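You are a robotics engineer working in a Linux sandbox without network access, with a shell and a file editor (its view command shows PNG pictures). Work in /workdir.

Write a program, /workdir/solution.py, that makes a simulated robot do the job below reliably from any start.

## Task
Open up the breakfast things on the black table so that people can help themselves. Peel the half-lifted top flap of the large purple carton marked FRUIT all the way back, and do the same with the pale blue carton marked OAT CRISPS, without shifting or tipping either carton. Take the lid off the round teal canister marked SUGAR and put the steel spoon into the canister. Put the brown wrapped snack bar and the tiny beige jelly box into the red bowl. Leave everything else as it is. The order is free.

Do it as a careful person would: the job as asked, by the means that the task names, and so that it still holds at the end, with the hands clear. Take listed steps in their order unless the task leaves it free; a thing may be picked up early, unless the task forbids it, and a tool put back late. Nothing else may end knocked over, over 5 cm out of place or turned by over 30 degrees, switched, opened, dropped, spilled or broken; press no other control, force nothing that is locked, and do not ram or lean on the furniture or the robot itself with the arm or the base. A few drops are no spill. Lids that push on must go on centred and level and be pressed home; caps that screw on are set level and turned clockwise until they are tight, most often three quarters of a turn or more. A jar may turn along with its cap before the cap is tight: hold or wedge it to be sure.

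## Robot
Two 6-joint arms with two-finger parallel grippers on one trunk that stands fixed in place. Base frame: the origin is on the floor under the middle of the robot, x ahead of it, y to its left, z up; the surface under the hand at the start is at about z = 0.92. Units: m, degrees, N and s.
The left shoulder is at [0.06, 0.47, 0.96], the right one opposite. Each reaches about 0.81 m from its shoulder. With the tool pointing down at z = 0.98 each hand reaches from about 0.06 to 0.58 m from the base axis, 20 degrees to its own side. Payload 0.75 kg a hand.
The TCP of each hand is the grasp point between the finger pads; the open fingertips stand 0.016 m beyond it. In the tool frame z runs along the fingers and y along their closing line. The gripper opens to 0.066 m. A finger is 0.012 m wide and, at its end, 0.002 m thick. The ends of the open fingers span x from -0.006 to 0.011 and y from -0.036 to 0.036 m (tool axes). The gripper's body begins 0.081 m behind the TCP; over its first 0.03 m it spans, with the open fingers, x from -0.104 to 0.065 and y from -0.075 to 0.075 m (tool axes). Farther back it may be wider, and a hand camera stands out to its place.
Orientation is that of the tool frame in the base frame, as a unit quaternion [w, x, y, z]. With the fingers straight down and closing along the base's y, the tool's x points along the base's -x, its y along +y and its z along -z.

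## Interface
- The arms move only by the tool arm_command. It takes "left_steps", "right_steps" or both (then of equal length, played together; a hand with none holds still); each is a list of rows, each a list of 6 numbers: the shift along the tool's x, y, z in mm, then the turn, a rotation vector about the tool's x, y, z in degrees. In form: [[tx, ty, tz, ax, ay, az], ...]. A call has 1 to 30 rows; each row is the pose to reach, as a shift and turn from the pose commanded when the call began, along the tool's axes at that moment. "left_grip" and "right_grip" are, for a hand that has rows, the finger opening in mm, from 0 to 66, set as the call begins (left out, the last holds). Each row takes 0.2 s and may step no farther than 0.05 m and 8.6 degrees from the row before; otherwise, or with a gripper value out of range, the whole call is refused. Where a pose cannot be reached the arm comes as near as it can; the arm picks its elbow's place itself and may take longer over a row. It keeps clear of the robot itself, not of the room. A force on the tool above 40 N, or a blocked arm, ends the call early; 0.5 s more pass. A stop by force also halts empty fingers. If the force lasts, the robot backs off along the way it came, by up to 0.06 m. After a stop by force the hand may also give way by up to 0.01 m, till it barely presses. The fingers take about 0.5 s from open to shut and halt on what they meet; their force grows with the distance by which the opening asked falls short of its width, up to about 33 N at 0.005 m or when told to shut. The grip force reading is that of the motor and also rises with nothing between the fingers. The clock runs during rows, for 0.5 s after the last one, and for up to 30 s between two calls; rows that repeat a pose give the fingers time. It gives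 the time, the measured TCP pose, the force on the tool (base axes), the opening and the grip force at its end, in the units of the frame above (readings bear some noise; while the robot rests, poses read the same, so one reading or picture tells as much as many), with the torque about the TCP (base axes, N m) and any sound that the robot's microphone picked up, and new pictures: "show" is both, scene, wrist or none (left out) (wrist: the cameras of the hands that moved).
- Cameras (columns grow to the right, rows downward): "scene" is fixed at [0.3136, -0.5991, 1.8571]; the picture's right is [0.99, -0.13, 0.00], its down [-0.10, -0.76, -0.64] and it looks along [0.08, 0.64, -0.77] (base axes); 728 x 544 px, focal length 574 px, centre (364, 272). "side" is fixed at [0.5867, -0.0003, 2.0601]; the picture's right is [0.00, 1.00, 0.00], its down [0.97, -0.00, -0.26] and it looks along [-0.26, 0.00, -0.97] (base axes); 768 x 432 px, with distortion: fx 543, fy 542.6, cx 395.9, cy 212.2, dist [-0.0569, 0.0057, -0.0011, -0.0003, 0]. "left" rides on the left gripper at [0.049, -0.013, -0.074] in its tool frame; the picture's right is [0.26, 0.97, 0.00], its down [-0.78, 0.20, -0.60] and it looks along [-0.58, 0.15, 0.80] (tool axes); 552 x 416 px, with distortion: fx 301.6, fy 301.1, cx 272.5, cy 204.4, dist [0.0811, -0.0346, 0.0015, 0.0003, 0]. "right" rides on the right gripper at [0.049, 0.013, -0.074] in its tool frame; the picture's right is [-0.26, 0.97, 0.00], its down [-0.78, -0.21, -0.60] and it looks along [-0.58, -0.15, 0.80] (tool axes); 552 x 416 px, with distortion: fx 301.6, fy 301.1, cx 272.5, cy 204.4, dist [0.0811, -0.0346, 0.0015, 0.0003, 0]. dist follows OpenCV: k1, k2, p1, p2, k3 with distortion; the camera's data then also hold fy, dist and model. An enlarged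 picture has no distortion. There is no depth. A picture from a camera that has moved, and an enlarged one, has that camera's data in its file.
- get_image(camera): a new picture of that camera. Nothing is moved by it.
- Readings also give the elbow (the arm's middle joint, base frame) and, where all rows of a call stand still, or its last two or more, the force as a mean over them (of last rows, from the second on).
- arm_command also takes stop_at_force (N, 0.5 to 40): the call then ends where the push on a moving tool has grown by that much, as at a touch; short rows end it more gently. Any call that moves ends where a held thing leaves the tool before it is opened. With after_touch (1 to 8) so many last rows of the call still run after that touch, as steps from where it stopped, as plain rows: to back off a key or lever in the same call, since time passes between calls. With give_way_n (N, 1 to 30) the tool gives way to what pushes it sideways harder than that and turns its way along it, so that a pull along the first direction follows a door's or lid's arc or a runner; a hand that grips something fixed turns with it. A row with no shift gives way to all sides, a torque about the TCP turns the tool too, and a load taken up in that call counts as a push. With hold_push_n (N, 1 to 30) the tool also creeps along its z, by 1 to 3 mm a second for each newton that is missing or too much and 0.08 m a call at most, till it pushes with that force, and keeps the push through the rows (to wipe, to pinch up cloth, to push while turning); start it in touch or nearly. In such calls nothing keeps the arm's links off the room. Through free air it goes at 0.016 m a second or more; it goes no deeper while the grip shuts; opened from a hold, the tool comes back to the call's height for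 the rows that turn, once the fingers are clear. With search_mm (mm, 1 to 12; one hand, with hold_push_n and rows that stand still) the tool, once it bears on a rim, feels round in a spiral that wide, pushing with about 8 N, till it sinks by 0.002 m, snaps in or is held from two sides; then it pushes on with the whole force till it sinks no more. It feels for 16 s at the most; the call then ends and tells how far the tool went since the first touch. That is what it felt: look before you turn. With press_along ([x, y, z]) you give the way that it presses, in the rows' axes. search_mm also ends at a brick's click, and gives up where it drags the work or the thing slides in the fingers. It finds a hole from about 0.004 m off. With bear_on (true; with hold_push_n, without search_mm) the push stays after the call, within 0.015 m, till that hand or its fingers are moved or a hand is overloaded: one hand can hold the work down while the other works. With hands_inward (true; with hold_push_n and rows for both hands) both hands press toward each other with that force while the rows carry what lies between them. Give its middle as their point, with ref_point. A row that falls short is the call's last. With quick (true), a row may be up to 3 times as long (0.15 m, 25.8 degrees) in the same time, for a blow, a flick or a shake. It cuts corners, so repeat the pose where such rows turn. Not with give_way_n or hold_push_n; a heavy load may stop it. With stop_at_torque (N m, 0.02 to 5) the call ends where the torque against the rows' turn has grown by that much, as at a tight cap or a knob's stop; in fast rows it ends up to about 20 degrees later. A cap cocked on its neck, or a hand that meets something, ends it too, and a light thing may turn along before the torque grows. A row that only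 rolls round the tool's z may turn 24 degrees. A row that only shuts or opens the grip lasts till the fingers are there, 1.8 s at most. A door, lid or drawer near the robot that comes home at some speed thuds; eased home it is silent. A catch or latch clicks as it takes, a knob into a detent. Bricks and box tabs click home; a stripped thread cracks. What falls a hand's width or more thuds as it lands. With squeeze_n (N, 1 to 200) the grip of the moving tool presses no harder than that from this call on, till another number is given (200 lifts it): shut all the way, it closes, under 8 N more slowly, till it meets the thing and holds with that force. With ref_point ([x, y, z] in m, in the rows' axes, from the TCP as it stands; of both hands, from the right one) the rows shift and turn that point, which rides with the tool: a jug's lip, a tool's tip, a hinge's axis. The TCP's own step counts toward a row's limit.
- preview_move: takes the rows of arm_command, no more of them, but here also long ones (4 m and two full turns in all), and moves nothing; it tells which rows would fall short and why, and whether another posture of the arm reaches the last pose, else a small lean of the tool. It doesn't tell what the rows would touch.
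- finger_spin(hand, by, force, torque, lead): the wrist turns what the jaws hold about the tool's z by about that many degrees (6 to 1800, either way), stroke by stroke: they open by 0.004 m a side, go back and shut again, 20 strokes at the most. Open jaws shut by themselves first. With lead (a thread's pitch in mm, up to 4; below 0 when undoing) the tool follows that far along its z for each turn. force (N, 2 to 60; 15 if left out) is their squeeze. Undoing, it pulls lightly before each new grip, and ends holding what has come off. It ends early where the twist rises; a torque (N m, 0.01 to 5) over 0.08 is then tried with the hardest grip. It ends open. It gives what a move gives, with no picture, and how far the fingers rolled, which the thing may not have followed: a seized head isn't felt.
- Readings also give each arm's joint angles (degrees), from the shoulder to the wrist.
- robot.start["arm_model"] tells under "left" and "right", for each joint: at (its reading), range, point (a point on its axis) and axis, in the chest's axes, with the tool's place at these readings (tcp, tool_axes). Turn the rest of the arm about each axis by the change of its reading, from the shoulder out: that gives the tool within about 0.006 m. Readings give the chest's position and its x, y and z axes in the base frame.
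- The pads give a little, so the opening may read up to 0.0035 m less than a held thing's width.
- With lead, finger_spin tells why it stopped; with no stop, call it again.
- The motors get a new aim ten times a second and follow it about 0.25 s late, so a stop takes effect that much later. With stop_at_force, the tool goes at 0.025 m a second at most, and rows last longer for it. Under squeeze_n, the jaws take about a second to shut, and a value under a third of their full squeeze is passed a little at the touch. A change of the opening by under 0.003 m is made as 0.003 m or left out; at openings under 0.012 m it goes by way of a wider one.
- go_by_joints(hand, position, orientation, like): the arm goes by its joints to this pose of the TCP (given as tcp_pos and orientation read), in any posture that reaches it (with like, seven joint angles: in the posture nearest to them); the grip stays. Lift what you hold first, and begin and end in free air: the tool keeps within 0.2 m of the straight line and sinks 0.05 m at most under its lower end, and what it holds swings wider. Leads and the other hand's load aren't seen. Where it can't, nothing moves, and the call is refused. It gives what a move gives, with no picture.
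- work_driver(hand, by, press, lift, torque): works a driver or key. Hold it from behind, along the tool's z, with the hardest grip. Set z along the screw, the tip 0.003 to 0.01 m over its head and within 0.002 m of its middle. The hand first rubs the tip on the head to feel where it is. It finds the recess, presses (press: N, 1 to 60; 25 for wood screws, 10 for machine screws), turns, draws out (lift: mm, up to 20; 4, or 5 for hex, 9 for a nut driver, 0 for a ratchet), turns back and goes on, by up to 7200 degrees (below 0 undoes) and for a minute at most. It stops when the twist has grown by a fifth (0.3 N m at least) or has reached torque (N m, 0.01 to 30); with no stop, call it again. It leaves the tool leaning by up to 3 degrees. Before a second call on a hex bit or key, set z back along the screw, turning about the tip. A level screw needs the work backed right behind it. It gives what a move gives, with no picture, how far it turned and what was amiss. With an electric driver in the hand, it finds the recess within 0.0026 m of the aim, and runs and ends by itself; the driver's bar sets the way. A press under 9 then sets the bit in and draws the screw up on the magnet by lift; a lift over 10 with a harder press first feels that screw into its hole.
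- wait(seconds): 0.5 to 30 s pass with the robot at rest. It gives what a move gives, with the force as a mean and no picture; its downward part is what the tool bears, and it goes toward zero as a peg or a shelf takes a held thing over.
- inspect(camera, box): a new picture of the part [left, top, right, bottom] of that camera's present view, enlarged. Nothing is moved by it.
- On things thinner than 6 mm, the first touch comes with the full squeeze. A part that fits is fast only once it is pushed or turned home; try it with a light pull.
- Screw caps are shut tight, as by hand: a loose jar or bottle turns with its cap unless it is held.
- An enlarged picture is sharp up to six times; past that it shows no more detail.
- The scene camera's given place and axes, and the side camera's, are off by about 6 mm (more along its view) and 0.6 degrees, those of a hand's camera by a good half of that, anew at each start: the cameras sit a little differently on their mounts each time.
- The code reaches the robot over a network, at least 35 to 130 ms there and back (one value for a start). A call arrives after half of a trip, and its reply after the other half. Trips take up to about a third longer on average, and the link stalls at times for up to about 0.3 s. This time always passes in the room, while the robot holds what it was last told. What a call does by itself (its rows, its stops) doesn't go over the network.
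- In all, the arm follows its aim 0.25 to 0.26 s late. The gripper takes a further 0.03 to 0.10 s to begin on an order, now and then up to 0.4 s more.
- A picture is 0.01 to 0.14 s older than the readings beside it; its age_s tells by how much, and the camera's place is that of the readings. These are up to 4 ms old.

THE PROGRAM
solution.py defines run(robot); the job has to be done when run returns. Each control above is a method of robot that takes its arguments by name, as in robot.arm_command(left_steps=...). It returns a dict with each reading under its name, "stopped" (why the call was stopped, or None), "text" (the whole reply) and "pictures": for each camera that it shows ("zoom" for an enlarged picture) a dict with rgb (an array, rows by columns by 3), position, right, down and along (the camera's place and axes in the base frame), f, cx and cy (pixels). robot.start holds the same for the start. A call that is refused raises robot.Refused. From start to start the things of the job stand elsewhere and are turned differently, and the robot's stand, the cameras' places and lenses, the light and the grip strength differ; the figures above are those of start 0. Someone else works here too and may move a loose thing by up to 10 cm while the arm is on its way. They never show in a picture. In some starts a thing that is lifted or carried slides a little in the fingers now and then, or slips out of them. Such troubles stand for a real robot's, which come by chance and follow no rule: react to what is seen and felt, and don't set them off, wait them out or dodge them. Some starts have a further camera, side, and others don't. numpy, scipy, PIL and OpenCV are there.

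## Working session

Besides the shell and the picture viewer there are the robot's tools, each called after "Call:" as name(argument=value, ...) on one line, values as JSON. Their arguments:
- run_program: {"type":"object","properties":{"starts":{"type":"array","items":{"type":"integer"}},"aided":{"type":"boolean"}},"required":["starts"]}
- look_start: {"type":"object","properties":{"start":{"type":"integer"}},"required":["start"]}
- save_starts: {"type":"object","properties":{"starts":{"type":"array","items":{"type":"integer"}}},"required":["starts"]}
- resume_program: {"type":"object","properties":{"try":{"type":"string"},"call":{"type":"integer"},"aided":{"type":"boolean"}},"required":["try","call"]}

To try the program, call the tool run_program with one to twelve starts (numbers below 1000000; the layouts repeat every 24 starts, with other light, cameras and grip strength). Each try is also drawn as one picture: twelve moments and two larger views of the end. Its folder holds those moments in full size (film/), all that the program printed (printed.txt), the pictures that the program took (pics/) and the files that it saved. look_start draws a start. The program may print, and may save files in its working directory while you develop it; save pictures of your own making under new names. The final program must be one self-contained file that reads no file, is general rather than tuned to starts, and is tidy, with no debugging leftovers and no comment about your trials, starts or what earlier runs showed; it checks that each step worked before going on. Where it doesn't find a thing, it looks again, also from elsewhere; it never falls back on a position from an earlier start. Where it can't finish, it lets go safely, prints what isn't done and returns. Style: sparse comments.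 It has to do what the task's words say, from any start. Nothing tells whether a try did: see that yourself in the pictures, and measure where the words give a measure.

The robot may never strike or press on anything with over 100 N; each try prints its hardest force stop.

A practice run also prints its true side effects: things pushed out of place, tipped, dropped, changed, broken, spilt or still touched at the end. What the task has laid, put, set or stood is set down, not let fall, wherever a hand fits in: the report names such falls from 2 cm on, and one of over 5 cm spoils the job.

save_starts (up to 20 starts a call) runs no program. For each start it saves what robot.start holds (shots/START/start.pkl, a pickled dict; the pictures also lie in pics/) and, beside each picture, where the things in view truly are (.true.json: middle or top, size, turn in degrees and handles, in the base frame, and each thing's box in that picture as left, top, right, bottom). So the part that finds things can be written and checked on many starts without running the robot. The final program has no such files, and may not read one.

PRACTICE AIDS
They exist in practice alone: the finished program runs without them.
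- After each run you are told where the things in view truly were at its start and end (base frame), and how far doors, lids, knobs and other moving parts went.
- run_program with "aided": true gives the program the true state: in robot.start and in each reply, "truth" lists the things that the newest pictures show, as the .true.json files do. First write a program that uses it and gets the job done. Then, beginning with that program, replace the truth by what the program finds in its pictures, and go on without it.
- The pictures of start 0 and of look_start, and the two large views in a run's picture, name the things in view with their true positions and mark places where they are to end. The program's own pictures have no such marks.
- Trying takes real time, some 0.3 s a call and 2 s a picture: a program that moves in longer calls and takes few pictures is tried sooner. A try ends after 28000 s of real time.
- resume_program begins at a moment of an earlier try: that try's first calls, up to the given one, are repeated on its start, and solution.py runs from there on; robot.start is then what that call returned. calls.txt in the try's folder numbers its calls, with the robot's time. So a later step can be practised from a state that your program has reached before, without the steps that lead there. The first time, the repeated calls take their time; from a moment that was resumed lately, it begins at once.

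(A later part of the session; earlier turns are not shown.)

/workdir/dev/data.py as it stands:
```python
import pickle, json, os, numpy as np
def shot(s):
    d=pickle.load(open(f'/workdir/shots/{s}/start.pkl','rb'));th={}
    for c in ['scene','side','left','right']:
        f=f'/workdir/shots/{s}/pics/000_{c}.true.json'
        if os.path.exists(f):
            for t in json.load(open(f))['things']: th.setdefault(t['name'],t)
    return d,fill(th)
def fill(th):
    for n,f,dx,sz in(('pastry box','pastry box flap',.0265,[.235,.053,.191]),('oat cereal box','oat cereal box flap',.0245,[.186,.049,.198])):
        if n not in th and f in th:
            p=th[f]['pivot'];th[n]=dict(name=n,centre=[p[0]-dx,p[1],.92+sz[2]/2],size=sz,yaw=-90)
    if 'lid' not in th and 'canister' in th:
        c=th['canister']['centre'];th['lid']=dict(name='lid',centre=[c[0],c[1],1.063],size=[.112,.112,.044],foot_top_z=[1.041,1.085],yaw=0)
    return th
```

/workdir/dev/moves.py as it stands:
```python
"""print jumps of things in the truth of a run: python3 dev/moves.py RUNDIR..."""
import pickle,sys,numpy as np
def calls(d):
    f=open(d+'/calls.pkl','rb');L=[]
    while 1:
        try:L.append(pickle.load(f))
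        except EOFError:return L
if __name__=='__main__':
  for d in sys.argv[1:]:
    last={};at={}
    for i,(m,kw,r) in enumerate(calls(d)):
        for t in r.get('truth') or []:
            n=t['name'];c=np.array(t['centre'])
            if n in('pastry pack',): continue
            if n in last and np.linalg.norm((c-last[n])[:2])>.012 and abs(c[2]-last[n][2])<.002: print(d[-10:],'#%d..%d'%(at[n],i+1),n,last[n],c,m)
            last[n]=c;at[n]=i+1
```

```bash
cd /workdir && cat src/d_find.py src/e_kinematics.py src/g_world.py
```

```text
class Search:
    """Fits the silhouette of one thing to the colours in some views, leaving out their hidden pixels."""

    def __init__(self, thing, views, hidden, within=9.0):
        self.thing, self.views, self.hidden, self.within = thing, views, hidden, within
        self.colour = COLOUR[thing.name]
        self.weights = [{colour: view.evidence(colour) * ~mask for _, colour, _ in thing.patches()}
                        for view, mask in zip(views, hidden)]
        self.turns = thing.name in ('bar', 'jelly', 'spoon')

    def at(self, x):
        return replace(self.thing, pos=np.array([x[0], x[1], self.thing.pos[2]]), yaw=x[2] if self.turns else self.thing.yaw)

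    def allowed(self, pos, margin=0.0):
        return in_work_area(pos, margin) & (norm(pos[..., :2] - self.thing.pos[:2]) < self.within + margin)

    def score(self, x):
        thing = self.at(x)
        return sum(weight * view.total(weights[colour], points) * view.pixel_size(thing.pos) ** 1.5
                   for points, colour, weight in thing.patches() for view, weights in zip(self.views, self.weights))

    def refine(self, pos, yaw, levels=4):
        n = 3 if self.turns else 2
        return climb(self.score, [pos[0], pos[1], yaw][:n], [0.008, 0.008, 0.12][:n], levels)

    def marks(self, thing):
        """For each view: how well the thing fills its silhouette without spilling over, and its share and pixels in sight."""
        patches = [(points, weight) for points, colour, weight in thing.patches() if colour == self.colour]
        marks = np.zeros((len(self.views), 3))
        for mark, view, weights, hidden in zip(marks, self.views, self.weights, self.hidden):
            inside, core, wider = np.zeros((3, *view.shape), bool)
            area = 0
            for points, weight in patches:
                inside = inside | view.region(points) if weight > 0 else inside & ~view.region(points)
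                core |= view.region(points, 0.005)
                wider |= view.region(points, 0.014)
                area += np.sign(weight) * cv2.contourArea(view.hull(points)) / 256
            seen, rim = inside & ~hidden, wider & ~core & ~hidden
            if seen.sum() > 40 and rim.sum() > 10:
                fill = np.clip(weights[self.colour][seen] * 0.8 + 0.4, 0, 1).mean()
                spill = np.clip(weights[self.colour][rim] * 1.4 - 0.4, 0, 1).mean()
                mark[:] = fill - spill, min(1, seen.sum() / max(area, 1)), seen.sum()
                if thing.name == 'spoon':
                    ridge = max(view.ridge(thing.world([(-0.088, y, 0.002), (0.01, y, 0.013)]), hidden) for y in (-0.002, 0, 0.002))
                    mark[0] += 0.15 * np.clip(ridge - 0.8, -1.8, 0.7)
        return marks

    def judge(self, x):
        thing = self.at(x)
        quality, share, _ = self.marks(thing).T
        weight = share ** 2 / [view.pixel_size(thing.pos) for view in self.views]
        return replace(thing, quality=quality @ weight / max(weight.sum(), 1e-9), seen=share.max())

    def gain(self, fit):
        """How much better a fit is than the thing's known place, in the views that show both."""
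        old, new = self.marks(self.thing), self.marks(fit)
        weight = np.minimum(old, new)[:, 1] ** 2 / [view.pixel_size(fit.pos) for view in self.views]
        return (new - old)[:, 0] @ weight / max(weight.sum(), 1e-9)

    def blob_seeds(self, view, weight):
        mask = cv2.morphologyEx(np.uint8(weight > 0.9), cv2.MORPH_OPEN, np.ones((2, 2)))
        _, _, stats, middles = cv2.connectedComponentsWithStats(cv2.morphologyEx(mask, cv2.MORPH_CLOSE, np.ones((5, 5))))
        height = (TABLE + self.thing.outline()[:, 2].max()) / 2
        found = []
        for k in 1 + np.argsort(-stats[1:, cv2.CC_STAT_AREA])[:30]:
            pos = view.on_plane(middles[k], height)
            if stats[k, cv2.CC_STAT_AREA] * view.pixel_size(pos) ** 2 > 2.5e-4 and self.allowed(pos, 0.05):
                found.append(pos)
        return [(pos, yaw * DEG) for pos in found[:5] for yaw in ((0, 60, 120) if self.turns else (0,))]

    def spoon_seeds(self, cell=0.002):
        """Matched filter on the table plane: contrast along the spoon and none beside it."""
        plane = table_grid(cell, 0.1) + UP * 0.008
        flat = sum(view.sample(weights[self.colour], view.project(plane)) * (view.depth(plane) > 0.02)
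                   for view, weights in zip(self.views, self.weights))
        found = []
        for yaw in np.arange(0, 360, 6) * DEG:
            kernel = np.zeros((121, 121), np.float32)
            for points, _, weight in replace(self.thing, pos=np.zeros(3), yaw=yaw).patches():
                hull = cv2.convexHull(np.int32((points[:, 1::-1] / cell + 60) * 16))
                kernel += weight * cv2.fillConvexPoly(np.zeros(kernel.shape, np.uint8), hull, 1, shift=4)
            gap = ndimage.distance_transform_edt(kernel == 0)
            beside = (gap > 2) & (gap < 7)
            response = cv2.filter2D(flat, -1, kernel / kernel.sum() - beside / np.float32(beside.sum()))
            response[~self.allowed(plane)] = -9
            k = np.unravel_index(response.argmax(), response.shape)
            found.append((response[k], plane[k], yaw))
        return [seed[1:] for seed in sorted(found, key=lambda seed: -seed[0])[:8]]

    def nearby(self):
        return self.judge(self.refine(self.thing.pos, self.thing.yaw)[0])

    def anywhere(self):
        if self.thing.name == 'spoon':
            seeds = self.spoon_seeds()
        else:
            seeds = [seed for view, weights in zip(self.views, self.weights) for seed in self.blob_seeds(view, weights[self.colour])]
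        seeds = sorted(seeds, key=lambda seed: -self.score([*seed[0][:2], seed[1]]))[:24]
        distinct = []
        for x, _ in sorted((self.refine(*seed, 2) for seed in seeds), key=lambda fit: -fit[1]):
            if self.allowed(x) and all(norm(x[:2] - other[:2]) > 0.03 for other in distinct):
                distinct.append(x)
        fits = [self.judge(self.refine(x, x[-1])[0]) for x in distinct[:4]]
        return max(fits, key=merit, default=replace(self.thing, quality=0, seen=0))


def merit(fit):
    return fit.quality * min(1, fit.seen / 0.7) ** 0.5


# ---------------------------------------------------------------- the arms

UPPER_ARM, FOREARM, HAND = 0.3059, 0.300, 0.1998
JOINT_RANGE = np.array([[-170, -85, 22, -160, 14, -168], [170, 77, 150, 160, 121, 168]]) * DEG
JOINT_SCALE = np.array([3, 3, 2, 1, 1, 0.5])
WIDE, TIP_X, TIP_Z = 0.066, 0.0032, 0.016


def pointing(azimuth, pitch, roll=0.0):
    """Tool axes that point along an azimuth and below the level by a pitch."""
    return rot(2, azimuth) @ rot(1, np.pi / 2 + pitch) @ rot(2, roll)


def poses_between(start, end, steps):
    spin = turn_vector(end[1] @ start[1].T)
    return [(start[0] + share * (end[0] - start[0]), turn(share * spin) @ start[1]) for share in np.linspace(0, 1, steps + 1)]


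def forward(shoulder, q):
    """TCP, tool axes, elbow and wrist at these joint angles."""
    upper, fore = rot(2, q[0]) @ rot(1, q[1]), rot(2, q[0]) @ rot(1, q[1] + q[2])
    axes = fore @ rot(2, q[3]) @ rot(1, q[4]) @ rot(2, q[5])
    elbow = shoulder + UPPER_ARM * upper[:, 2]
    wrist = elbow + FOREARM * fore[:, 2]
    return wrist + HAND * axes[:, 2], axes, elbow, wrist


def inverse(shoulder, pos, axes):
    v = pos - HAND * axes[:, 2] - shoulder
    bend = np.arccos(np.clip((v @ v - UPPER_ARM ** 2 - FOREARM ** 2) / (2 * UPPER_ARM * FOREARM), -1, 1))
    waist = np.arctan2(v[1], v[0])
    lean = np.arctan2(norm(v[:2]), v[2]) - np.arctan2(FOREARM * np.sin(bend), UPPER_ARM + FOREARM * np.cos(bend))
    m = (rot(2, waist) @ rot(1, lean + bend)).T @ axes
    return np.array([waist, lean, bend, np.arctan2(m[1, 2], m[0, 2]), np.arccos(np.clip(m[2, 2], -1, 1)),
                     np.arctan2(m[2, 1], -m[2, 0])])


def finger(opening, side, depths=np.arange(7) * 0.012):
    """Points along the four long edges of one finger, in the tool frame, by their depth behind its tip."""
    return np.array([[TIP_X + sign * (0.0048 + flare * d), side * (opening / 2 + y + splay * d), TIP_Z - d]
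                     for d in depths for sign in (-1, 1) for flare, y, splay in ((0.348, 0, 0.094), (0.21, 0.0027, 0.41))])


def hand_balls(opening):
    """The gripper as rows of x, y, z and radius in the tool frame."""
    fingers = np.vstack([finger(opening, -1), finger(opening, 1)])
    body = [[0, y, -0.085, 0.026] for y in (-0.055, -0.028, 0, 0.028, 0.055)]
    body += [[0.053, y, -0.084, 0.018] for y in (-0.015, 0.015)]
    body += [[0.035, 0, -0.105, 0.022], [-0.008, 0, -0.118, 0.035], [-0.05, 0, -0.125, 0.02],
             [-0.088, 0, -0.118, 0.034], [0, 0, -0.16, 0.032], [0, 0, -0.2, 0.038]]
    return np.vstack([np.c_[fingers, np.zeros(len(fingers))], body])


# ---------------------------------------------------------------- what is where

LANDMARKS = ('bowl', 'canister', 'fruit')
GOOD_FIT = {'bowl': 0.55, 'canister': 0.5, 'fruit': 0.35, 'oat': 0.4, 'lid': 0.35, 'bar': 0.35, 'jelly': 0.55, 'spoon': 0.55}
VESSELS = {'bar': ('bowl', 0.028, 0.045), 'jelly': ('bowl', 0.016, 0.055), 'lid': ('canister', LID_SEAT, 0.035)}


class World:
    """Estimates the places of the things and the errors of all cameras together, as one Kalman filter."""

    def __init__(self, robot):
        self.robot, self.things, self.aligned, self.pushed = robot, {}, set(), set()
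        self.arms = {name: Arm(robot, name, self.things) for name in ('left', 'right')}
        self.fixed = [name for name in robot.start['pictures'] if name in ('scene', 'side')]
        self.cameras = {**self.arms, **{name: FixedCamera(name) for name in self.fixed}}
        self.casts = {name: View(robot.start['pictures'][name]).table_colour(TABLE_COLOUR, 0.42) for name in self.cameras}
        self.models = {name: Thing(name, UP * TABLE, size=SIZES.get(name, ())) for name in COLOUR}
        spreads = {**{name: camera.spread for name, camera in self.cameras.items()}, **{name: np.ones(4) for name in COLOUR}}
        self.cov = np.diag(np.concatenate(list(spreads.values())) ** 2)
        ends = np.cumsum([len(spread) for spread in spreads.values()])
        self.pending = np.zeros(len(self.cov))
        self.index = {name: np.arange(end - len(spread), end) for (name, spread), end in zip(spreads.items(), ends)}

    def put(self, thing, spread=0.03):
        """Enter a thing at a new and still uncertain place."""
        k = self.index[thing.name]
        self.things[thing.name] = thing
        self.cov[k], self.cov[:, k], self.pending[k] = 0, 0, 0
        self.cov[k, k] = np.array([spread, spread, 0.03 if thing.name in CARTONS else 0.3, 0.03]) ** 2

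    def snap(self, name):
        camera = self.cameras[name]
        view = View(self.robot.get_image(camera=name)['pictures'][name])
        view.camera, view.reading = camera, camera.reading(view)
        view.origin, view.axes = camera.place(view.reading, camera.error)
        for arm in self.arms.values():
            if arm is camera:
                view.opening, view.load = arm.opening, arm.load
            else:
                centres, radii = arm.balls(arm.joints)
                view.hide_balls(centres, radii + 0.012)
        return view

    def prepare(self, view):
        camera = view.camera
        view.origin, view.axes = camera.place(view.reading, camera.error)
        if camera.name in self.arms:
            pos, axes = forward(camera.base(), view.reading + camera.error[:6])[:2]
            load = [] if view.load is None else [(view.load, 0.008)]
            for points, grow in [(finger(view.opening, side), 0.0015) for side in (-1, 1)] + load:
                view.hidden |= view.region(points @ axes.T + pos, grow)
        view.classify(self.casts[camera.name])

    def hidden(self, view, thing, everything=False):
        """The pixels of a view in which other things stand before this one, or anywhere."""
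        foot = np.array([[*view.origin[:2], TABLE + 0.01]])
        before = [other for name, other in self.things.items() if name not in (thing.name, thing.inside)
                  and (everything or other.inside == thing.name or other.gap(foot) < thing.gap(foot))]
        return np.any([view.hidden] + [view.silhouette(other, 0.004) for other in before], axis=0)

    def search(self, thing, views, everything=False, within=9.0):
        return Search(thing, views, [self.hidden(view, thing, everything) for view in views], within)

    def align(self, views):
        """First bearings for cameras that may still be some degrees off."""
        sightings = []
        for name in LANDMARKS:
            model = self.things.get(name, self.models[name])
            fits = [(view, Search(model, [view], [view.hidden]).anywhere()) for view in views]
            fits = [(view, fit) for view, fit in fits if merit(fit) > GOOD_FIT[name] and fit.seen > 0.45]
            if fits:
                middle = np.median([fit.pos for _, fit in fits], axis=0)
                if name not in self.things:
                    self.put(min((fit for _, fit in fits), key=lambda fit: norm(fit.pos - middle)))
                sightings += [(view, fit) for view, fit in fits if norm(fit.pos - self.things[name].pos) < 0.08]
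        self.adjust(views, sightings)
        self.aligned |= {view.camera.name for view, _ in sightings}

    def shown(self, thing, views):
        """How well the thing fits in each of the views that should show it."""
        return [quality for quality, share, pixels in self.search(thing, views).marks(thing) if share > 0.2 or pixels > 1000]

    def locate(self, name, views):
        """Whether the views show the thing, at its last place or at a new one."""
        known, need = self.things.get(name), GOOD_FIT[name]
        if not known:
            return self.discover(self.models[name], views)
        shown = self.shown(known, views)
        if not shown:
            return name in LANDMARKS and self.discover(known, views, 0.16)
        search = self.search(known, views)
        still, fit = search.judge([*known.pos[:2], known.yaw]), search.nearby()
        if fit.quality > need and fit.seen > 0.45 and search.gain(fit) > 0.13:
            self.put(fit)
            return True
        faint = need + 0.1 if known.covered and name != 'spoon' else 0.4
        return still.quality > need or self.discover(known, views, 0.16) or max(shown) > faint

    def discover(self, last, views, within=9.0):
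        """Look for a thing at a new place: on the table, or else in or on the vessel that can take it."""
        name = last.name
        homes = [(replace(last, pos=np.r_[last.pos[:2], TABLE], inside=''), within)]
        vessel, height, play = VESSELS.get(name, ('', 0, 0))
        if vessel in self.things:
            homes.append((replace(last, pos=self.things[vessel].pos + UP * height, inside=vessel), play))
        sizes = [SIZES[name], tuple(np.take(SIZES[name], [0, 2, 1]))] if name == 'jelly' else [last.size]
        for model, radius in homes:
            fits = [self.search(replace(model, size=size), views, True, radius).anywhere() if name not in LANDMARKS
                    else Search(model, views, [view.hidden for view in views], radius).anywhere() for size in sizes]
            fit = max(fits, key=lambda fit: merit(fit) + 0.08 * (fit.size == sizes[0]))
            core = (fit.outline() + fit.outline().mean(0)) / 2
            free = fit.inside or all(other.gap(core).min() > -0.006 for other in self.things.values() if other.name != name)
            if merit(fit) > GOOD_FIT[name] + 0.05 and fit.seen > 0.45 and free:
                self.put(fit)
                return True
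        return False

    def lose(self, thing):
        """Forget where a thing is, apart from a hint."""
        self.things.pop(thing.name, None)
        self.models[thing.name] = replace(thing, pos=np.r_[thing.pos[:2], TABLE], inside='')

    def find_flap(self, name, views):
        """Set a flap to the angle at which it covers bare card, and its own edge and that of its tab show."""
        carton, k = self.things[name], self.index[name][3]
        masks, half = [self.hidden(view, carton) for view in views], carton.size[1] / 2 - 0.01
        cards = [np.where(view.masks['beige'] | view.masks['brown'], 0.1 + 0.9 * view.table, -1) * 10 * view.pixel_size(carton.pos) ** 1.5
                 * ~(mask | view.region(carton.world(block(*carton.size)))) for view, mask in zip(views, masks)]

        def score(each):
            edges = [each.world([(x, -half, z), (x, half, z)]) for x, z in each.flap_section()[1:]]
            return sum(view.total(card, each.world(each.shells()[1])) + sum(view.crease(edge, mask) for edge in edges)
                       for view, card, mask in zip(views, cards, masks))
        self.things[name] = max((replace(carton, flap=angle) for angle in np.arange(30, 173) * DEG), key=score)
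        self.cov[k], self.cov[:, k], self.cov[k, k] = 0, 0, 0.02 ** 2

    def study(self, views, names):
        """Update the estimate from these views; returns the names of the things that they show."""
        for view in views:
            self.prepare(view)
            k = self.index[view.camera.name]
            self.cov[k, k] += view.camera.drift ** 2
        if any(view.camera.name not in self.aligned for view in views):
            self.align(views)
        found = [name for name in COLOUR if name in names and self.locate(name, views)]
        for name in found:
            k = self.index[name]
            self.cov[k, k] += np.array([0.001, 0.001, 0.005, 0]) ** 2
            if name in self.pushed:
                self.cov[k, k] += np.array([0.008, 0.002, 0.02, 0]) ** 2
                self.find_flap(name, views)
                self.pushed.remove(name)
        sightings = []
        for name, thing in self.things.items():
            if name in found or name in LANDMARKS + CARTONS:
                sightings += [(view, thing) for view, (quality, share, pixels) in zip(views, self.search(thing, views).marks(thing))
                              if (share > 0.15 or pixels > 1000) and quality > (0.2 if name in found else GOOD_FIT[name])]
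        self.cov, self.pending = self.adjust(views, sightings), 0 * self.pending
        return found

    def adjust(self, views, sightings):
        """Move cameras and things until the outlines lie on the edges in the views. Returns the new covariance."""
        prior = np.linalg.inv(self.cov)
        masks = [self.hidden(view, thing) for view, thing in sightings]
        for turn_number, reach in enumerate((10, 10, 7, 5, 3, 2, 2)):
            normal, pull = prior.copy(), -prior @ self.pending
            for (view, first), hidden in zip(sightings, masks):
                k = np.r_[self.index[view.camera.name], self.index[first.name]]
                slopes, misses = self.edge_terms(view, first if turn_number == 0 else None, first.name, hidden, reach)
                normal[np.ix_(k, k)] += slopes.T @ slopes
                pull[k] += slopes.T @ misses
            step = np.linalg.solve(normal, pull)
            self.pending += step
            for name, camera in self.cameras.items():
                camera.error = camera.error + step[self.index[name]]
            for name, thing in self.things.items():
                self.things[name] = thing.shifted(step[self.index[name]])
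        for view in views:
            view.origin, view.axes = view.camera.place(view.reading, view.camera.error)
        return np.linalg.inv(normal)

    def edge_terms(self, view, guess, name, hidden, reach):
        """Weighted distances from one outline to its edges, and their slopes over the camera's and the thing's values."""
        camera, thing = view.camera, self.things[name]
        view.origin, view.axes = camera.place(view.reading, camera.error)
        guess = guess or thing
        mix, normals = view.contour(guess, hidden)
        if len(mix) < 8:
            return np.zeros((0, len(camera.error) + 4)), np.zeros(0)
        eye, moved = guess.local(view.origin), copy(view)

        def across(change, base=thing):
            moved.origin, moved.axes = camera.place(view.reading, camera.error + change[:-4])
            each = base.shifted(change[-4:])
            return (moved.project(mix @ each.world(np.vstack(each.shells() + each.details(eye)))) * normals).sum(1)

        steps = np.eye(len(camera.error) + 4) * 1e-5
        corners = guess.world(np.vstack(guess.shells() + guess.details(eye)))
        offsets, found = view.edges(view.project(mix @ corners), normals, reach)
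        now = across(0 * steps[0])
        slopes = np.transpose([across(step) - now for step in steps]) / 1e-5
        misses = across(0 * steps[0], guess) + offsets - now
        noise = np.hypot(0.6, 0.0007 / view.pixel_size(thing.pos)) * max(1, len(mix) / 25) ** 0.5
        weight = found / noise / np.hypot(1, offsets / (reach / 3.5))
        return slopes * weight[:, None], misses * weight

    def shows_handle(self, view):
        """Whether something thin leans in the canister."""
        canister = self.things['canister']
        hidden = np.float32(view.hidden | ~view.region(canister.world(SHAPES['rim'])))
        return any(view.ridge(canister.world(np.array([(0.007, skew, 0.055), (0.047, 0, 0.14)]) @ rot(2, angle).T), hidden) > 0.55
                   for angle, skew in product(np.arange(0, 360, 2) * DEG, (0, -0.008, 0.008, -0.016, 0.016)))

    def spoon_turn(self, arm, hold, before, after):
        """How far the held spoon has turned between the fingers. Its scoop is a spot that differs between earlier and later views."""
        (pos, axes), angles = arm.pose, np.arange(-80, 81, 4) * DEG
        scores = np.zeros(len(angles))
        for old, view in zip(before, after):
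            sharp, soft = (cv2.GaussianBlur(view.tone - old.tone, (0, 0), blur) for blur in (0.8, 2.5))
            change, shown = np.minimum(2 * norm(sharp - soft), 1), ~(view.hidden | old.hidden)
            for k, angle in enumerate(angles):
                scoop = pos + (SHAPES['scoop'] - hold.point) @ hold.squared @ rot(1, angle) @ axes.T
                inside, around = view.region(scoop, 0.002), view.region(scoop, 0.02) & ~view.region(scoop, 0.008) & shown
                if inside.any() and around.any():
                    scores[k] += (change[inside & shown] - change[around].mean()).sum() / inside.sum()
        return angles[scores.argmax()] if scores.max() > 0.42 else 0.0

    def clutter(self, views, radius, cell=0.002):
        """Points on the table's plane, and how unlike bare table a disc around each looks. Lone lines count little."""
        plane = table_grid(cell, 0.15)
        total, weights = 0, 1
        for view in views:
            pixels = view.project(plane)
            hidden = np.any([view.hidden] + [view.silhouette(thing, 0.004) for thing in self.things.values()], axis=0)
            shown = ndimage.binary_erosion((view.sample(hidden, pixels, 1) < 0.1) & (view.depth(plane) > 0.02), iterations=4)
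            colour = np.log(view.sample(view.balanced, pixels) + 0.05)
            light = ndimage.grey_opening(colour.mean(2), 11)
            tint = norm(cv2.blur(colour - colour.mean(2, keepdims=True), (7, 7)))
            rough = ndimage.gaussian_gradient_magnitude(light, 1.5) / cell
            odd = np.clip(np.max([tint / 0.03 - 1.3, rough / 40 - 0.2, light / 0.2 - 3], axis=0), 0, 1)
            weight = shown * 0.02 / view.pixel_size(plane.mean((0, 1)))
            total, weights = total + weight * odd, weights + weight
        dense = np.clip(ndimage.gaussian_filter(total / weights, 0.012 / cell) / 0.1 - 1.1, 0, 1.5)
        disc = cv2.getStructuringElement(cv2.MORPH_ELLIPSE, (2 * int(radius / cell) + 1,) * 2)
        return plane[::5, ::5], cv2.filter2D((0.4 * total + 0.2) / weights + dense, -1, disc / disc.sum())[::5, ::5]
```

```bash
cd /workdir && cat src/f_arm.py; cat dev/t_mc.py
```

```text
class Setback(Exception):
    """A step did not go as planned and has to be begun again."""


class Impasse(Setback):
    """A step cannot be done as things stand."""


class FixedCamera:
    spread = np.r_[[0.6 * DEG] * 3, [0.008] * 3]
    drift = np.zeros(6)

    def __init__(self, name):
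        self.name, self.error = name, np.zeros(6)

    def reading(self, view):
        return view.origin, view.axes

    def place(self, reading, error):
        return reading[0] + error[3:], reading[1] @ turn(error[:3]).T


class Arm:
    """An arm with its camera. Its error is six joint offsets, a shift of the hand, and a turn and a shift of the lens."""
    spread = np.r_[np.array([1, 0.5, 0.5, 3, 2, 2.5]) * DEG, 0.003, 0.004, 0.003, [0.35 * DEG] * 3, [0.0008] * 3]
    drift = np.r_[np.array([0.05, 0.05, 0.07, 0.1, 0.1, 0.1]) * DEG, [0.0004] * 3, np.zeros(6)]

    def __init__(self, robot, name, things):
        start = robot.start
        self.robot, self.name, self.things = robot, name, things
        self.shoulder = np.add(start['chest position'], start['arm_model'][name]['point'][1])
        self.side = np.sign(self.shoulder[1])
        self.error, self.load = np.zeros(15), None
        self.note(start)
        self.home, self.aim, self.bias = self.read, self.read, np.zeros(6)
        pos, axes = forward(self.shoulder, self.read)[:2]
        view = View(start['pictures'][name])
        self.lens, self.lens_axes = (view.origin - pos) @ axes, view.axes @ axes
        view.origin, view.axes = self.lens, self.lens_axes
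        for side in (-1, 1):
            view.hidden |= view.region(finger(WIDE, side), 0.003)
        self.window = view

    def note(self, reply):
        w, *xyz = reply[f'{self.name}_orientation']
        self.read = inverse(self.shoulder, np.array(reply[f'{self.name}_tcp_pos']), Rotation.from_quat([*xyz, w]).as_matrix())
        self.opening, self.push = reply[f'{self.name}_opening'], reply[f'{self.name}_force'][2]

    def base(self, error=None):
        error = self.error if error is None else error
        return error[6:9] + forward(self.shoulder, self.home)[0] - forward(0, self.home + error[:6])[0]

    @property
    def joints(self):
        return self.read + self.error[:6]

    @property
    def pose(self):
        return forward(self.base(), self.joints)[:2]

    def reading(self, view):
        axes = view.axes.T @ self.lens_axes
        return inverse(self.shoulder, view.origin - axes @ self.lens, axes)

    def place(self, reading, error):
        pos, axes = forward(self.base(error), reading + error[:6])[:2]
        axes = axes @ turn(error[9:12])
        return pos + axes @ (self.lens + error[12:]), self.lens_axes @ axes.T

    def find_lens(self, views):
        """Find where the camera sits on the hand from the edges of the open fingers."""
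        view, lines = self.window, []
        for side in (-1, 1):
            corners = finger(WIDE, side, (0, 0.032, 0.045))
            lines += [np.linspace(corners[a], corners[b], 14)[1:-1] for a, b in ((8, 0), (0, 2), (3, 7))]
        points = np.vstack(lines)
        along = np.repeat([np.subtract(*view.project(line[[0, -1]])) for line in lines], 12, axis=0)
        across = along[:, ::-1] * [1, -1] / norm(along)[:, None]
        for step, blur in ((0.0015, 2.5), (0.0002, 0.7)):
            softs = [cv2.GaussianBlur(each.tone, (0, 0), blur) for each in views]
            shifts = self.error[12:] + step * np.array(list(product(range(-7, 8), repeat=3)))
            near, far = (view.project(points - shifts[:, None]) + side * across * (blur + 0.5) for side in (-1, 1))
            slopes = [norm(view.sample(soft, near) - view.sample(soft, far)) for soft in softs]
            self.error[12:] = shifts[np.sqrt(slopes).sum((0, 2)).argmax()]

    def balls(self, q, hand=None, base=None):
        """Centres and radii of balls that fill the arm, its hand and its load."""
        hand = self.hand() if hand is None else hand
        base = self.base() if base is None else base
        pos, axes, elbow, wrist = forward(base, q)
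        share = np.arange(1, 9)[:, None] / 8
        links = np.vstack([base + share * (elbow - base), elbow + share * (wrist - elbow)])
        return np.vstack([hand[:, :3] @ axes.T + pos, links]), np.r_[hand[:, 3], np.full(len(links), 0.04)]

    def hand(self):
        load = [] if self.load is None else [np.c_[self.load, np.zeros(len(self.load))]]
        return np.vstack([hand_balls(self.opening), *load])

    def solve(self, pos, axes):
        """Joint angles for this pose, or None if it is out of reach."""
        q = inverse(self.base(), pos, axes)
        read = q - self.error[:6]
        return q if ((read > JOINT_RANGE[0]) & (read < JOINT_RANGE[1])).all() else None

    def gaps(self, path, hand=None, touch=()):
        """The least gap at each posture of a path. Fingers and load may touch the things named, or the table."""
        hand, base = self.hand() if hand is None else hand, self.base()
        points, radii = (np.array(part) for part in zip(*(self.balls(q, hand, base) for q in path)))
        near, least = points[..., 2] < TABLE + 0.36, np.ones(radii.shape)
        points, radii = points[near], radii[near]
        x, y, z = points.T
        gaps = {name: thing.gap(points) for name, thing in self.things.items()}
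        gaps.update(table=np.where(x > 0.2, z - TABLE, 1), clutter=np.maximum(y - WORK_AREA[0, 1], z - TABLE - 0.17))
        least[near] = np.min([np.where((radii > 0) | (name not in touch), gap - radii, 1) for name, gap in gaps.items()], axis=0)
        return least.min(1, initial=0.08)

    def clearance(self, path, hand=None, touch=()):
        return -1.0 if any(q is None for q in path) else self.gaps(path, hand, touch).min()

    def room(self, poses, hand=None, touch=()):
        return self.clearance([self.solve(*pose) for pose in poses], hand, touch)

    def sight(self, pos, axes, points, skip):
        """The share of the points that the camera would see from this pose, past the open fingers and the things."""
        local = (points - pos) @ axes
        seen = (self.window.sample(self.window.hidden, self.window.project(local), 1)[0] < 0.5) & (self.window.depth(local) > 0.05)
        rays = np.linspace(points, pos + axes @ self.lens, 16)[1:].reshape(-1, 3)
        for name, thing in self.things.items():
            if name not in skip:
                seen &= (thing.gap(rays) > 0.004).reshape(15, -1).all(0)
        return seen.mean()

    def vantage(self, points, choices, skip=(), ranges=(0.22, 0.29, 0.36)):
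        """The posture with the best view of the points, among choices of tool axes that are given with a cost."""
        middle, options = (points.min(0) + points.max(0)) / 2, []
        for (cost, axes), distance, slant in product(choices, ranges, (0.25, 0.45)):
            pos = middle - axes @ (self.lens + distance * np.array([-slant, 0.1 * self.side, 1]) / np.hypot(1, slant))
            q = self.solve(pos, axes)
            if q is not None:
                options.append((cost + distance + 0.03 * norm(q - self.joints), (pos, axes)))
        pose, _ = cheapest(options, lambda pose: 2 - 2 * self.sight(*pose, points, skip) if self.room([pose]) > 0.03 else np.inf)
        if pose is None:
            raise Setback(f'no place to look from for the {self.name} arm')
        return self.solve(*pose)

    def bearing(self, point):
        return np.arctan2(*(point - self.shoulder)[1::-1])

    def lag(self, way):
        """How far the command must lead each joint to turn it this way. The shoulder's friction grows with its load."""
        pos, _, elbow, wrist = forward(0, self.read)
        lever = norm((0.36 * elbow + 0.43 * wrist + 0.21 * pos)[:2])
        return self.bias + (0.17 - np.array([0.3, 0.4 + 5 * lever, 1.05, 0.35, 0.4, 0.3]) * (way < 0)) * DEG

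    def play(self, path, rest=1, grip=None, **options):
        """One call through these joint angles, after rows that take up the joints' play. Returns why it was stopped."""
        start, way = self.read, path[-1] - self.joints
        lead = np.clip(self.aim - start, self.lag(-1) - 0.4 * DEG, self.lag(1) + 0.4 * DEG)
        lead = np.where(abs(way) > 0.25 * DEG, self.lag(way), lead)
        aims = [*np.linspace(self.aim, start + lead, int(abs(start + lead - self.aim).max() / (1.5 * DEG) + 1.6))[1:],
                *(q - self.error[:6] + lead for q in path)]
        pos0, axes0 = forward(0, self.aim)[:2]
        rows = [np.r_[(pos - pos0) @ axes0 * 1000, turn_vector(axes0.T @ axes) / DEG].tolist()
                for pos, axes, *_ in (forward(0, aim) for aim in aims)]
        options[f'{self.name}_steps'] = rows + rows[-1:] * rest
        if grip is not None:
            options[f'{self.name}_grip'] = float(np.clip(grip, 0, WIDE) * 1000)
        reply = self.robot.arm_command(**options)
        self.note(reply)
        if reply['stopped'] or 'commanded pose' in reply['text'] or abs(aims[-1] - self.read).max() > 10 * DEG:
            self.aim = self.read
        else:
            self.aim, moved = aims[-1], self.read - start
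            self.bias += 0.35 * np.clip(self.aim - self.read - self.lag(moved), -DEG, DEG) * (abs(moved) > 0.3 * DEG)
        return reply['stopped']

    def move(self, path, **options):
        stopped = self.play(path, **options)
        if stopped:
            raise Setback(f'the {self.name} arm {stopped}')

    def sweep(self, between, stride, **options):
        """Follow between(share), which leads from the present joint angles to the goal, in rows of a safe length."""
        for _ in range(8):
            way = between()
            poses = [forward(0, way(share)) for share in np.linspace(0, 1, 25)]
            rows = int(24 * max(max(norm(a[0] - b[0]) / stride, norm(turn_vector(a[1].T @ b[1])) / (6.8 * DEG))
                                for a, b in zip(poses, poses[1:]))) + 1
            self.move([way(k / rows) for k in range(1, min(rows, 17) + 1)], **options)
            if rows <= 17:
                return

    def swing(self, goal, **options):
        def between():
            start = self.joints
            return lambda share: start + share * (goal - start)
        self.sweep(between, 0.045 if self.load is None else 0.03, **options)

    def line(self, goal, goal_axes=None, stride=0.025, **options):
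        goal_axes = self.pose[1] if goal_axes is None else goal_axes

        def between():
            (pos, axes), base = self.pose, self.base()
            spin = turn_vector(goal_axes @ axes.T)
            return lambda share: inverse(base, pos + share * (goal - pos), turn(share * spin) @ axes)
        if min(between()(share)[4] for share in np.linspace(0.1, 1, 10)) < 6 * DEG:
            raise Setback(f'the {self.name} wrist would pass its dead point')
        self.sweep(between, stride, **options)

    def glide(self, start, end, step, lag=1.0):
        """Go from pose to pose in short calls, which make up for the joints' lag. Returns the way left if held back."""
        length = norm(end[0] - start[0])
        along = (end[0] - start[0]) / max(length, 1e-9)
        for pose in poses_between(start, end, int(length / step) + 1)[1:]:
            before = self.pose[0]
            self.line(*pose, stride=step * 0.6)
            if (pose[0] - self.pose[0]) @ along > lag and (self.pose[0] - before) @ along < 0.0012:
                return norm(end[0] - self.pose[0])
        return 0.0

    def settle(self, pose, within):
        target = pose[0]
        for _ in range(3):
            if norm(self.pose[0] - pose[0]) > within:
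                self.line(target, pose[1])
                target = target + (pose[0] - self.pose[0]) * 0.6

    def sink(self, height):
        """Go on down to this height of the TCP, unless the fingers land on something first."""
        for step in (0.001, 0.003, 0.003):
            pos = self.pose[0]
            if pos[2] < height + 0.001:
                return
            self.line(np.r_[pos[:2], height - step])
            if (step > 0.001 or self.push > 10.5) and self.pose[0][2] > pos[2] - 0.0005:
                return

    def nod(self, drop):
        """Lower the fingers by the wrist alone, which has the least play."""
        pos, axes = self.pose
        side = np.cross(UP, axes[:, 2])
        nodded = turn(side / norm(side) ** 2 * drop / HAND) @ axes
        self.move([inverse(self.base(), pos + HAND * (nodded - axes)[:, 2], nodded)])

    def grip(self, opening, force=200):
        """Set the fingers. A thing that shifts between them may end the call, so it is repeated."""
        for _ in range(3):
            if not self.play([self.joints], rest=4, grip=opening, squeeze_n=force):
                return

    def withdraw(self):
        pos, axes = self.pose
        moves = [(UP - axes[:, 2]) * 0.036, UP * 0.01 - axes[:, 2] * 0.055, UP * 0.06, UP * 0.03]
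        ways = [poses_between((pos, axes), (pos + move, axes), 3)[1:] for move in moves]
        gaps = [self.room(way) + self.room(way[-1:]) for way in ways]
        if self.room([(pos, axes)]) < 0.03 and max(gaps) > -1:
            self.line(*ways[np.argmax(gaps)][-1], stride=0.012)

    def raised(self, q):
        """Some postures above this one."""
        pos, axes = forward(self.base(), q)[:2]
        lifts = [(0, 0.06), (0, 0.13), (0.06, 0.06), (0.07, 0.16), (0.14, 0.12), (0.14, 0.24)]
        back = (self.shoulder - pos) * [1, 1, 0] / norm((self.shoulder - pos)[:2])
        found = [self.solve(pos + back * away + UP * rise, axes) for away, rise in lifts]
        return [each for each in found if each is not None]

    def route(self, goal):
        """The postures on a short way to the goal that keeps well clear of the things."""
        start, hand = self.joints, hand_balls(WIDE) if self.load is None else self.hand()
        high = [(start + goal) / 2 * [1, 0, 0, 0, 1, 1] + [0, lean, bend, 0, 0, 0] for lean, bend in ((-0.3, 1.2), (-0.1, 0.8))]
        routes = [[start, *first, *middle, *last, goal] for first in [[]] + [[q] for q in self.raised(start)]
                  for middle in [[]] + [[q] for q in high] for last in [[]] + [[q] for q in self.raised(goal)]]
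        ends, legs = self.gaps([start, goal], hand), {}

        def narrowness(a, b):
            key = a.tobytes() + b.tobytes()
            if key not in legs:
                length = norm((b - a) * JOINT_SCALE)
                gaps = self.gaps(np.linspace(a, b, int(length / 0.09) + 3), hand)
                least = min(0.012, *ends[[a is start, b is goal]], 1) - 0.006
                legs[key] = np.inf if gaps.min() < least else 4 * length * np.mean(np.maximum(0, (0.04 - gaps) / 0.018) ** 3)
            return legs[key]

        route, _ = cheapest([((0.1 + norm(np.diff(route, axis=0) * JOINT_SCALE)).sum(), route) for route in routes],
                            lambda route: sum(map(narrowness, route, route[1:])))
        if route is None:
            raise Setback(f'no clear way for the {self.name} arm')
        return route[1:]

    def travel(self, goal):
        """Go to a posture around the things. An empty hand opens on the way."""
        if goal is None:
            raise Setback(f'a pose is out of reach of the {self.name} arm')
        for q in self.route(goal):
            self.swing(q, grip=WIDE if self.load is None else None)
"""python3 dev/t_mc.py NAME N : is there a plan after NAME is moved 5-10 cm?"""
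from t_all import *
import time
NAME,N=sys.argv[1],int(sys.argv[2])
def setup(f):
    things,clutter,err,miss=pickle.load(open(f,'rb'));s=int(f.split('start')[1])%24;st,th=shot(s)
    class R: start=st
    J=Job(R);J.things.update(true_things(th));J.clutter=clutter;J.use=lambda arm:setattr(J,'arm',arm)
    return J,th,s
def how(J,name):
    for goal,arm in product(dict.fromkeys([GOALS[name],('table',)]),sorted(J.arms.values(),key=lambda a:a.name!=HANDS[name])):
        if best_hold(arm,J.target(name),J.rests(arm,J.target(name),goal[0]),goal): return goal[0][0]+arm.name[0]
    return '--'
def one(f):
    J,th,s=setup(f);rng=np.random.default_rng(s);out=[];b=np.array(th['camera power brick']['centre'])
    if NAME=='spoon':
        for n in CARTONS: J.things[n].flap=FLAP_OPEN
        for n in('bar','jelly'): J.things.pop(n)
        lid=J.target('lid');arm=J.arms['left'];hold=best_hold(arm,lid,J.rests(arm,lid,'table'),('table',));J.things['canister'].covered=False
        way,c=best_rest(arm,lid,hold,J.rests(arm,lid,'table'),('table',));J.things['lid']=replace(hold.left(lid,*way[1]),inside='')
    t0=J.things[NAME]
    for _ in range(N):
        for _ in range(500):
            a=rng.uniform(0,7);t=replace(t0,pos=t0.pos+rng.uniform(.05,.1)*np.array([np.cos(a),np.sin(a),0]));P=t.outline();P=np.vstack([P,(P+t.pos)/2])
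            if t.pos[0]>b[0]-.335+.04 and t.pos[1]<b[1]+.04 and min(o.gap(P).min() for n,o in J.things.items() if n!=NAME)>.008 and norm(P-b).min()>.05: break
        J.things[NAME]=t;c=time.process_time();r=how(J,NAME);c=time.process_time()-c
        if r=='--' and NAME=='spoon':
            lid=J.things.pop('lid');r+='(%s)'%how(J,NAME);J.things['lid']=lid
        if r[0]=='-': r+='%.3f,%.3f,%.0f'%(*t.pos[:2],t.yaw/DEG)
        out.append(r+('/%.0fs'%c if c>15 else ''))
    return 'L%d '%s+' '.join(out)
if __name__=='__main__':
    F={int(f.split('start')[1])%24:f for f in sorted(glob.glob('/tmp/sv/*')) if '027' not in f}
    for o in Pool(2).imap(one,[F[k] for k in sorted(F)]): print(o,flush=True)
```

```bash
cd /workdir && cat dev/dry.py dev/ed.py dev/rep.py; tail -8 /tmp/bash_jobs.1000/e6e5742473aa/stdout
```

```text
"""kinematic stand-in: python3 dev/dry.py LAYOUT... runs solution.py with perception stubbed by the truth"""
import sys,os,runpy,tempfile,time,types;sys.path.insert(0,'/workdir/dev')
import numpy as np
from data import shot
from scipy.spatial.transform import Rotation
class Dry:
    class Refused(Exception): pass
    def __init__(s,st,G):
        s.start=st;s.G=G;s.r={k:v for k,v in st.items()};s.n=0;s.pinching=0;s.rows=0;s.pics=0;s.width=lambda h,g:g if g else .02
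    def get_image(s,camera): s.pics+=1;return dict(pictures={camera:s.start['pictures'][camera]})
    def arm_command(s,**kw):
        s.n+=1;r=dict(s.r,stopped=None,text='')
        for h in('left','right'):
            if h+'_steps' not in kw: continue
            rows=np.array(kw[h+'_steps']);assert 1<=len(rows)<=30,len(rows);s.rows+=len(rows)
            P=np.vstack([[0,0,0],rows[:,:3]]);Q=Rotation.from_rotvec(np.vstack([[0,0,0],rows[:,3:]]),degrees=True)
            assert np.linalg.norm(np.diff(P,axis=0),axis=1).max()<=50 and np.degrees((Q[:-1].inv()*Q[1:]).magnitude()).max()<=8.6,'row too long'
            w,*v=r[h+'_orientation'];R=Rotation.from_quat([*v,w]);r[h+'_tcp_pos']=r[h+'_tcp_pos']+R.apply(P[-1])/1000
            q=(R*Q[-1]).as_quat();r[h+'_orientation']=[q[3],*q[:3]]
            if h+'_grip' in kw: r[h+'_opening']=s.width(h,kw[h+'_grip']/1000);r[h+'_grasp_force']=5*(kw[h+'_grip']<26 or (kw[h+'_grip']<52 and s.pinching))
        s.r=r;return r
def load(s,path='/workdir/solution.py'):
    m=types.ModuleType('sol_');sys.modules['sol_']=m;exec(compile(open(path).read(),path,'exec'),m.__dict__);G=m.__dict__
    import wv
    st,th=shot(s);T={n:G['Thing'](**vars(t)) for n,t in wv.true_things(th).items()}
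    for m_ in os.environ.get('MOVE','').split():
        n_,x_,y_,a_=m_.split(',');T[n_].pos[:2]=float(x_),float(y_);T[n_].yaw=float(a_)*np.pi/180
    def study(W,views,names,*a,**k):
        for n in names:
            if n not in W.things and n in T: W.put(T[n])
        return [n for n in names if n in W.things]
    G['World'].study=study;G['World'].shows_handle=lambda *a:True;G['Arm'].find_lens=lambda *a:None
    def clutter(W,views,radius):
        P=G['table_grid'](.01,.15);b=th['camera power brick']['centre']
        return P,1.*((P[...,0]<b[0]-.335+radius)|(P[...,1]>b[1]+.085-radius)|((P[...,0]>b[0]-.07-radius)&(P[...,1]>b[1]-.03-radius)))
    G['World'].clutter=clutter
    R=Dry(st,G);G['Arm'].lag=lambda a,way:np.zeros(6)
    return G,R,T
def one(s):
    import io,contextlib,traceback
    G,R,T=load(s);t0=time.time();f=io.StringIO()
    with contextlib.redirect_stdout(f):
        try: G['run'](R)
        except Exception: print(traceback.format_exc()[-700:])
    return 'L%d calls %d rows %d pics %d t%.0f %s'%(s,R.n,R.rows,R.pics,time.time()-t0,f.getvalue().strip())
if __name__=='__main__':
    os.chdir(tempfile.mkdtemp())
    from multiprocessing import Pool
    for o in Pool(2).imap(one,[int(a) for a in sys.argv[1:]] or range(24)): print(o,flush=True)
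def sub(f,a,b,n=1):
    f='/workdir/src/'+f+'.py';s=open(f).read();assert a in s,(f,a[:60]);open(f,'w').write(s.replace(a,b,n))
def between(f,a,b,new):
    f='/workdir/src/'+f+'.py';s=open(f).read();i=s.index(a);j=s.index(b,i) if b else len(s);open(f,'w').write(s[:i]+new+s[j:])
"""one line per run: carton sway, flap truth(est), falls at release, moves, setbacks"""
import sys,glob,re,pickle;sys.path.insert(0,'/workdir/dev')
import numpy as np
from moves import calls
N={'fruit':'pastry box flap','oat':'oat cereal box flap'}
def one(d):
    L=calls(d);txt=open(d+'/dev.txt').read();out=d[5:]
    for k,n in N.items():
        P=np.array([t['pivot']+[t['now']] for m,kw,r in L for t in r.get('truth') or [] if t['name']==n]);D=(P[:,:3]-P[0,:3])*1000
        est=[x for x in re.findall(k+r" \S+ fl(\d+)\((\d+)\)",'\n'.join(l for l in txt.split('\n') if "['%s'] found"%k in l)) if int(x[1])>60]
        out+=' %s sway+%.0f-%.0f end%.0f,%.0f fl%s'%(k[:3],D[:,0].max(),-D[:,0].min(),*D[-1,:2],'>'.join('%s(%s)'%(b,a) for a,b in dict.fromkeys(est)))
    last={};falls=[];prev={'left':66,'right':66}
    for i,(m,kw,r) in enumerate(L):
        T={t['name']:np.array(t['centre']) for t in r.get('truth') or [] if t['name'] in('snack bar','jelly box','lid','spoon','bowl','canister')}
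        for h in prev:
            g=kw.get(h+'_grip')
            if g is not None:
                if prev[h]==0 and g>0:
                    tcp=np.array(r[h+'_tcp_pos']);c=[n for n in T if n in last and n not in('bowl','canister') and np.linalg.norm(last[n]-tcp)<.08]
                    if c: n=min(c,key=lambda n:np.linalg.norm(last[n]-tcp));after=[np.array(t['centre']) for _,_,r2 in L[i:i+3] for t in r2.get('truth') or [] if t['name']==n][-1];falls.append('%s%.0f'%(n[:3],1000*(last[n][2]-after[2])))
                prev[h]=g
        last.update(T)
    pr=[l.replace('Setback: ','').replace('the ','') for l in open(d+'/printed.txt').read().strip().split('\n')]
    return out+' falls '+','.join(falls)+' | '+'; '.join(dict.fromkeys(pr))[:150]
if __name__=='__main__':
    for d in sorted(glob.glob('runs/%s_start*'%sys.argv[1])): print(one(d))
L12 cl cl cl tl cl cl cl cl
L13 cl cl cl/21s cl tl/22s cl cl cl
L14 cl cl cl cl cl cl cl cl
L15 --(--)0.417,0.197,-170 cl/19s cl cl cl tl cl cl
L16 cl cl tl/21s tl/17s cl cl cl tl/22s
L17 cl cl cl cl cl cl cl cl
L18 cl cl cl cl cl cl/18s cl cl
L19 cl cl cl cl tl/22s cl cl cl
```

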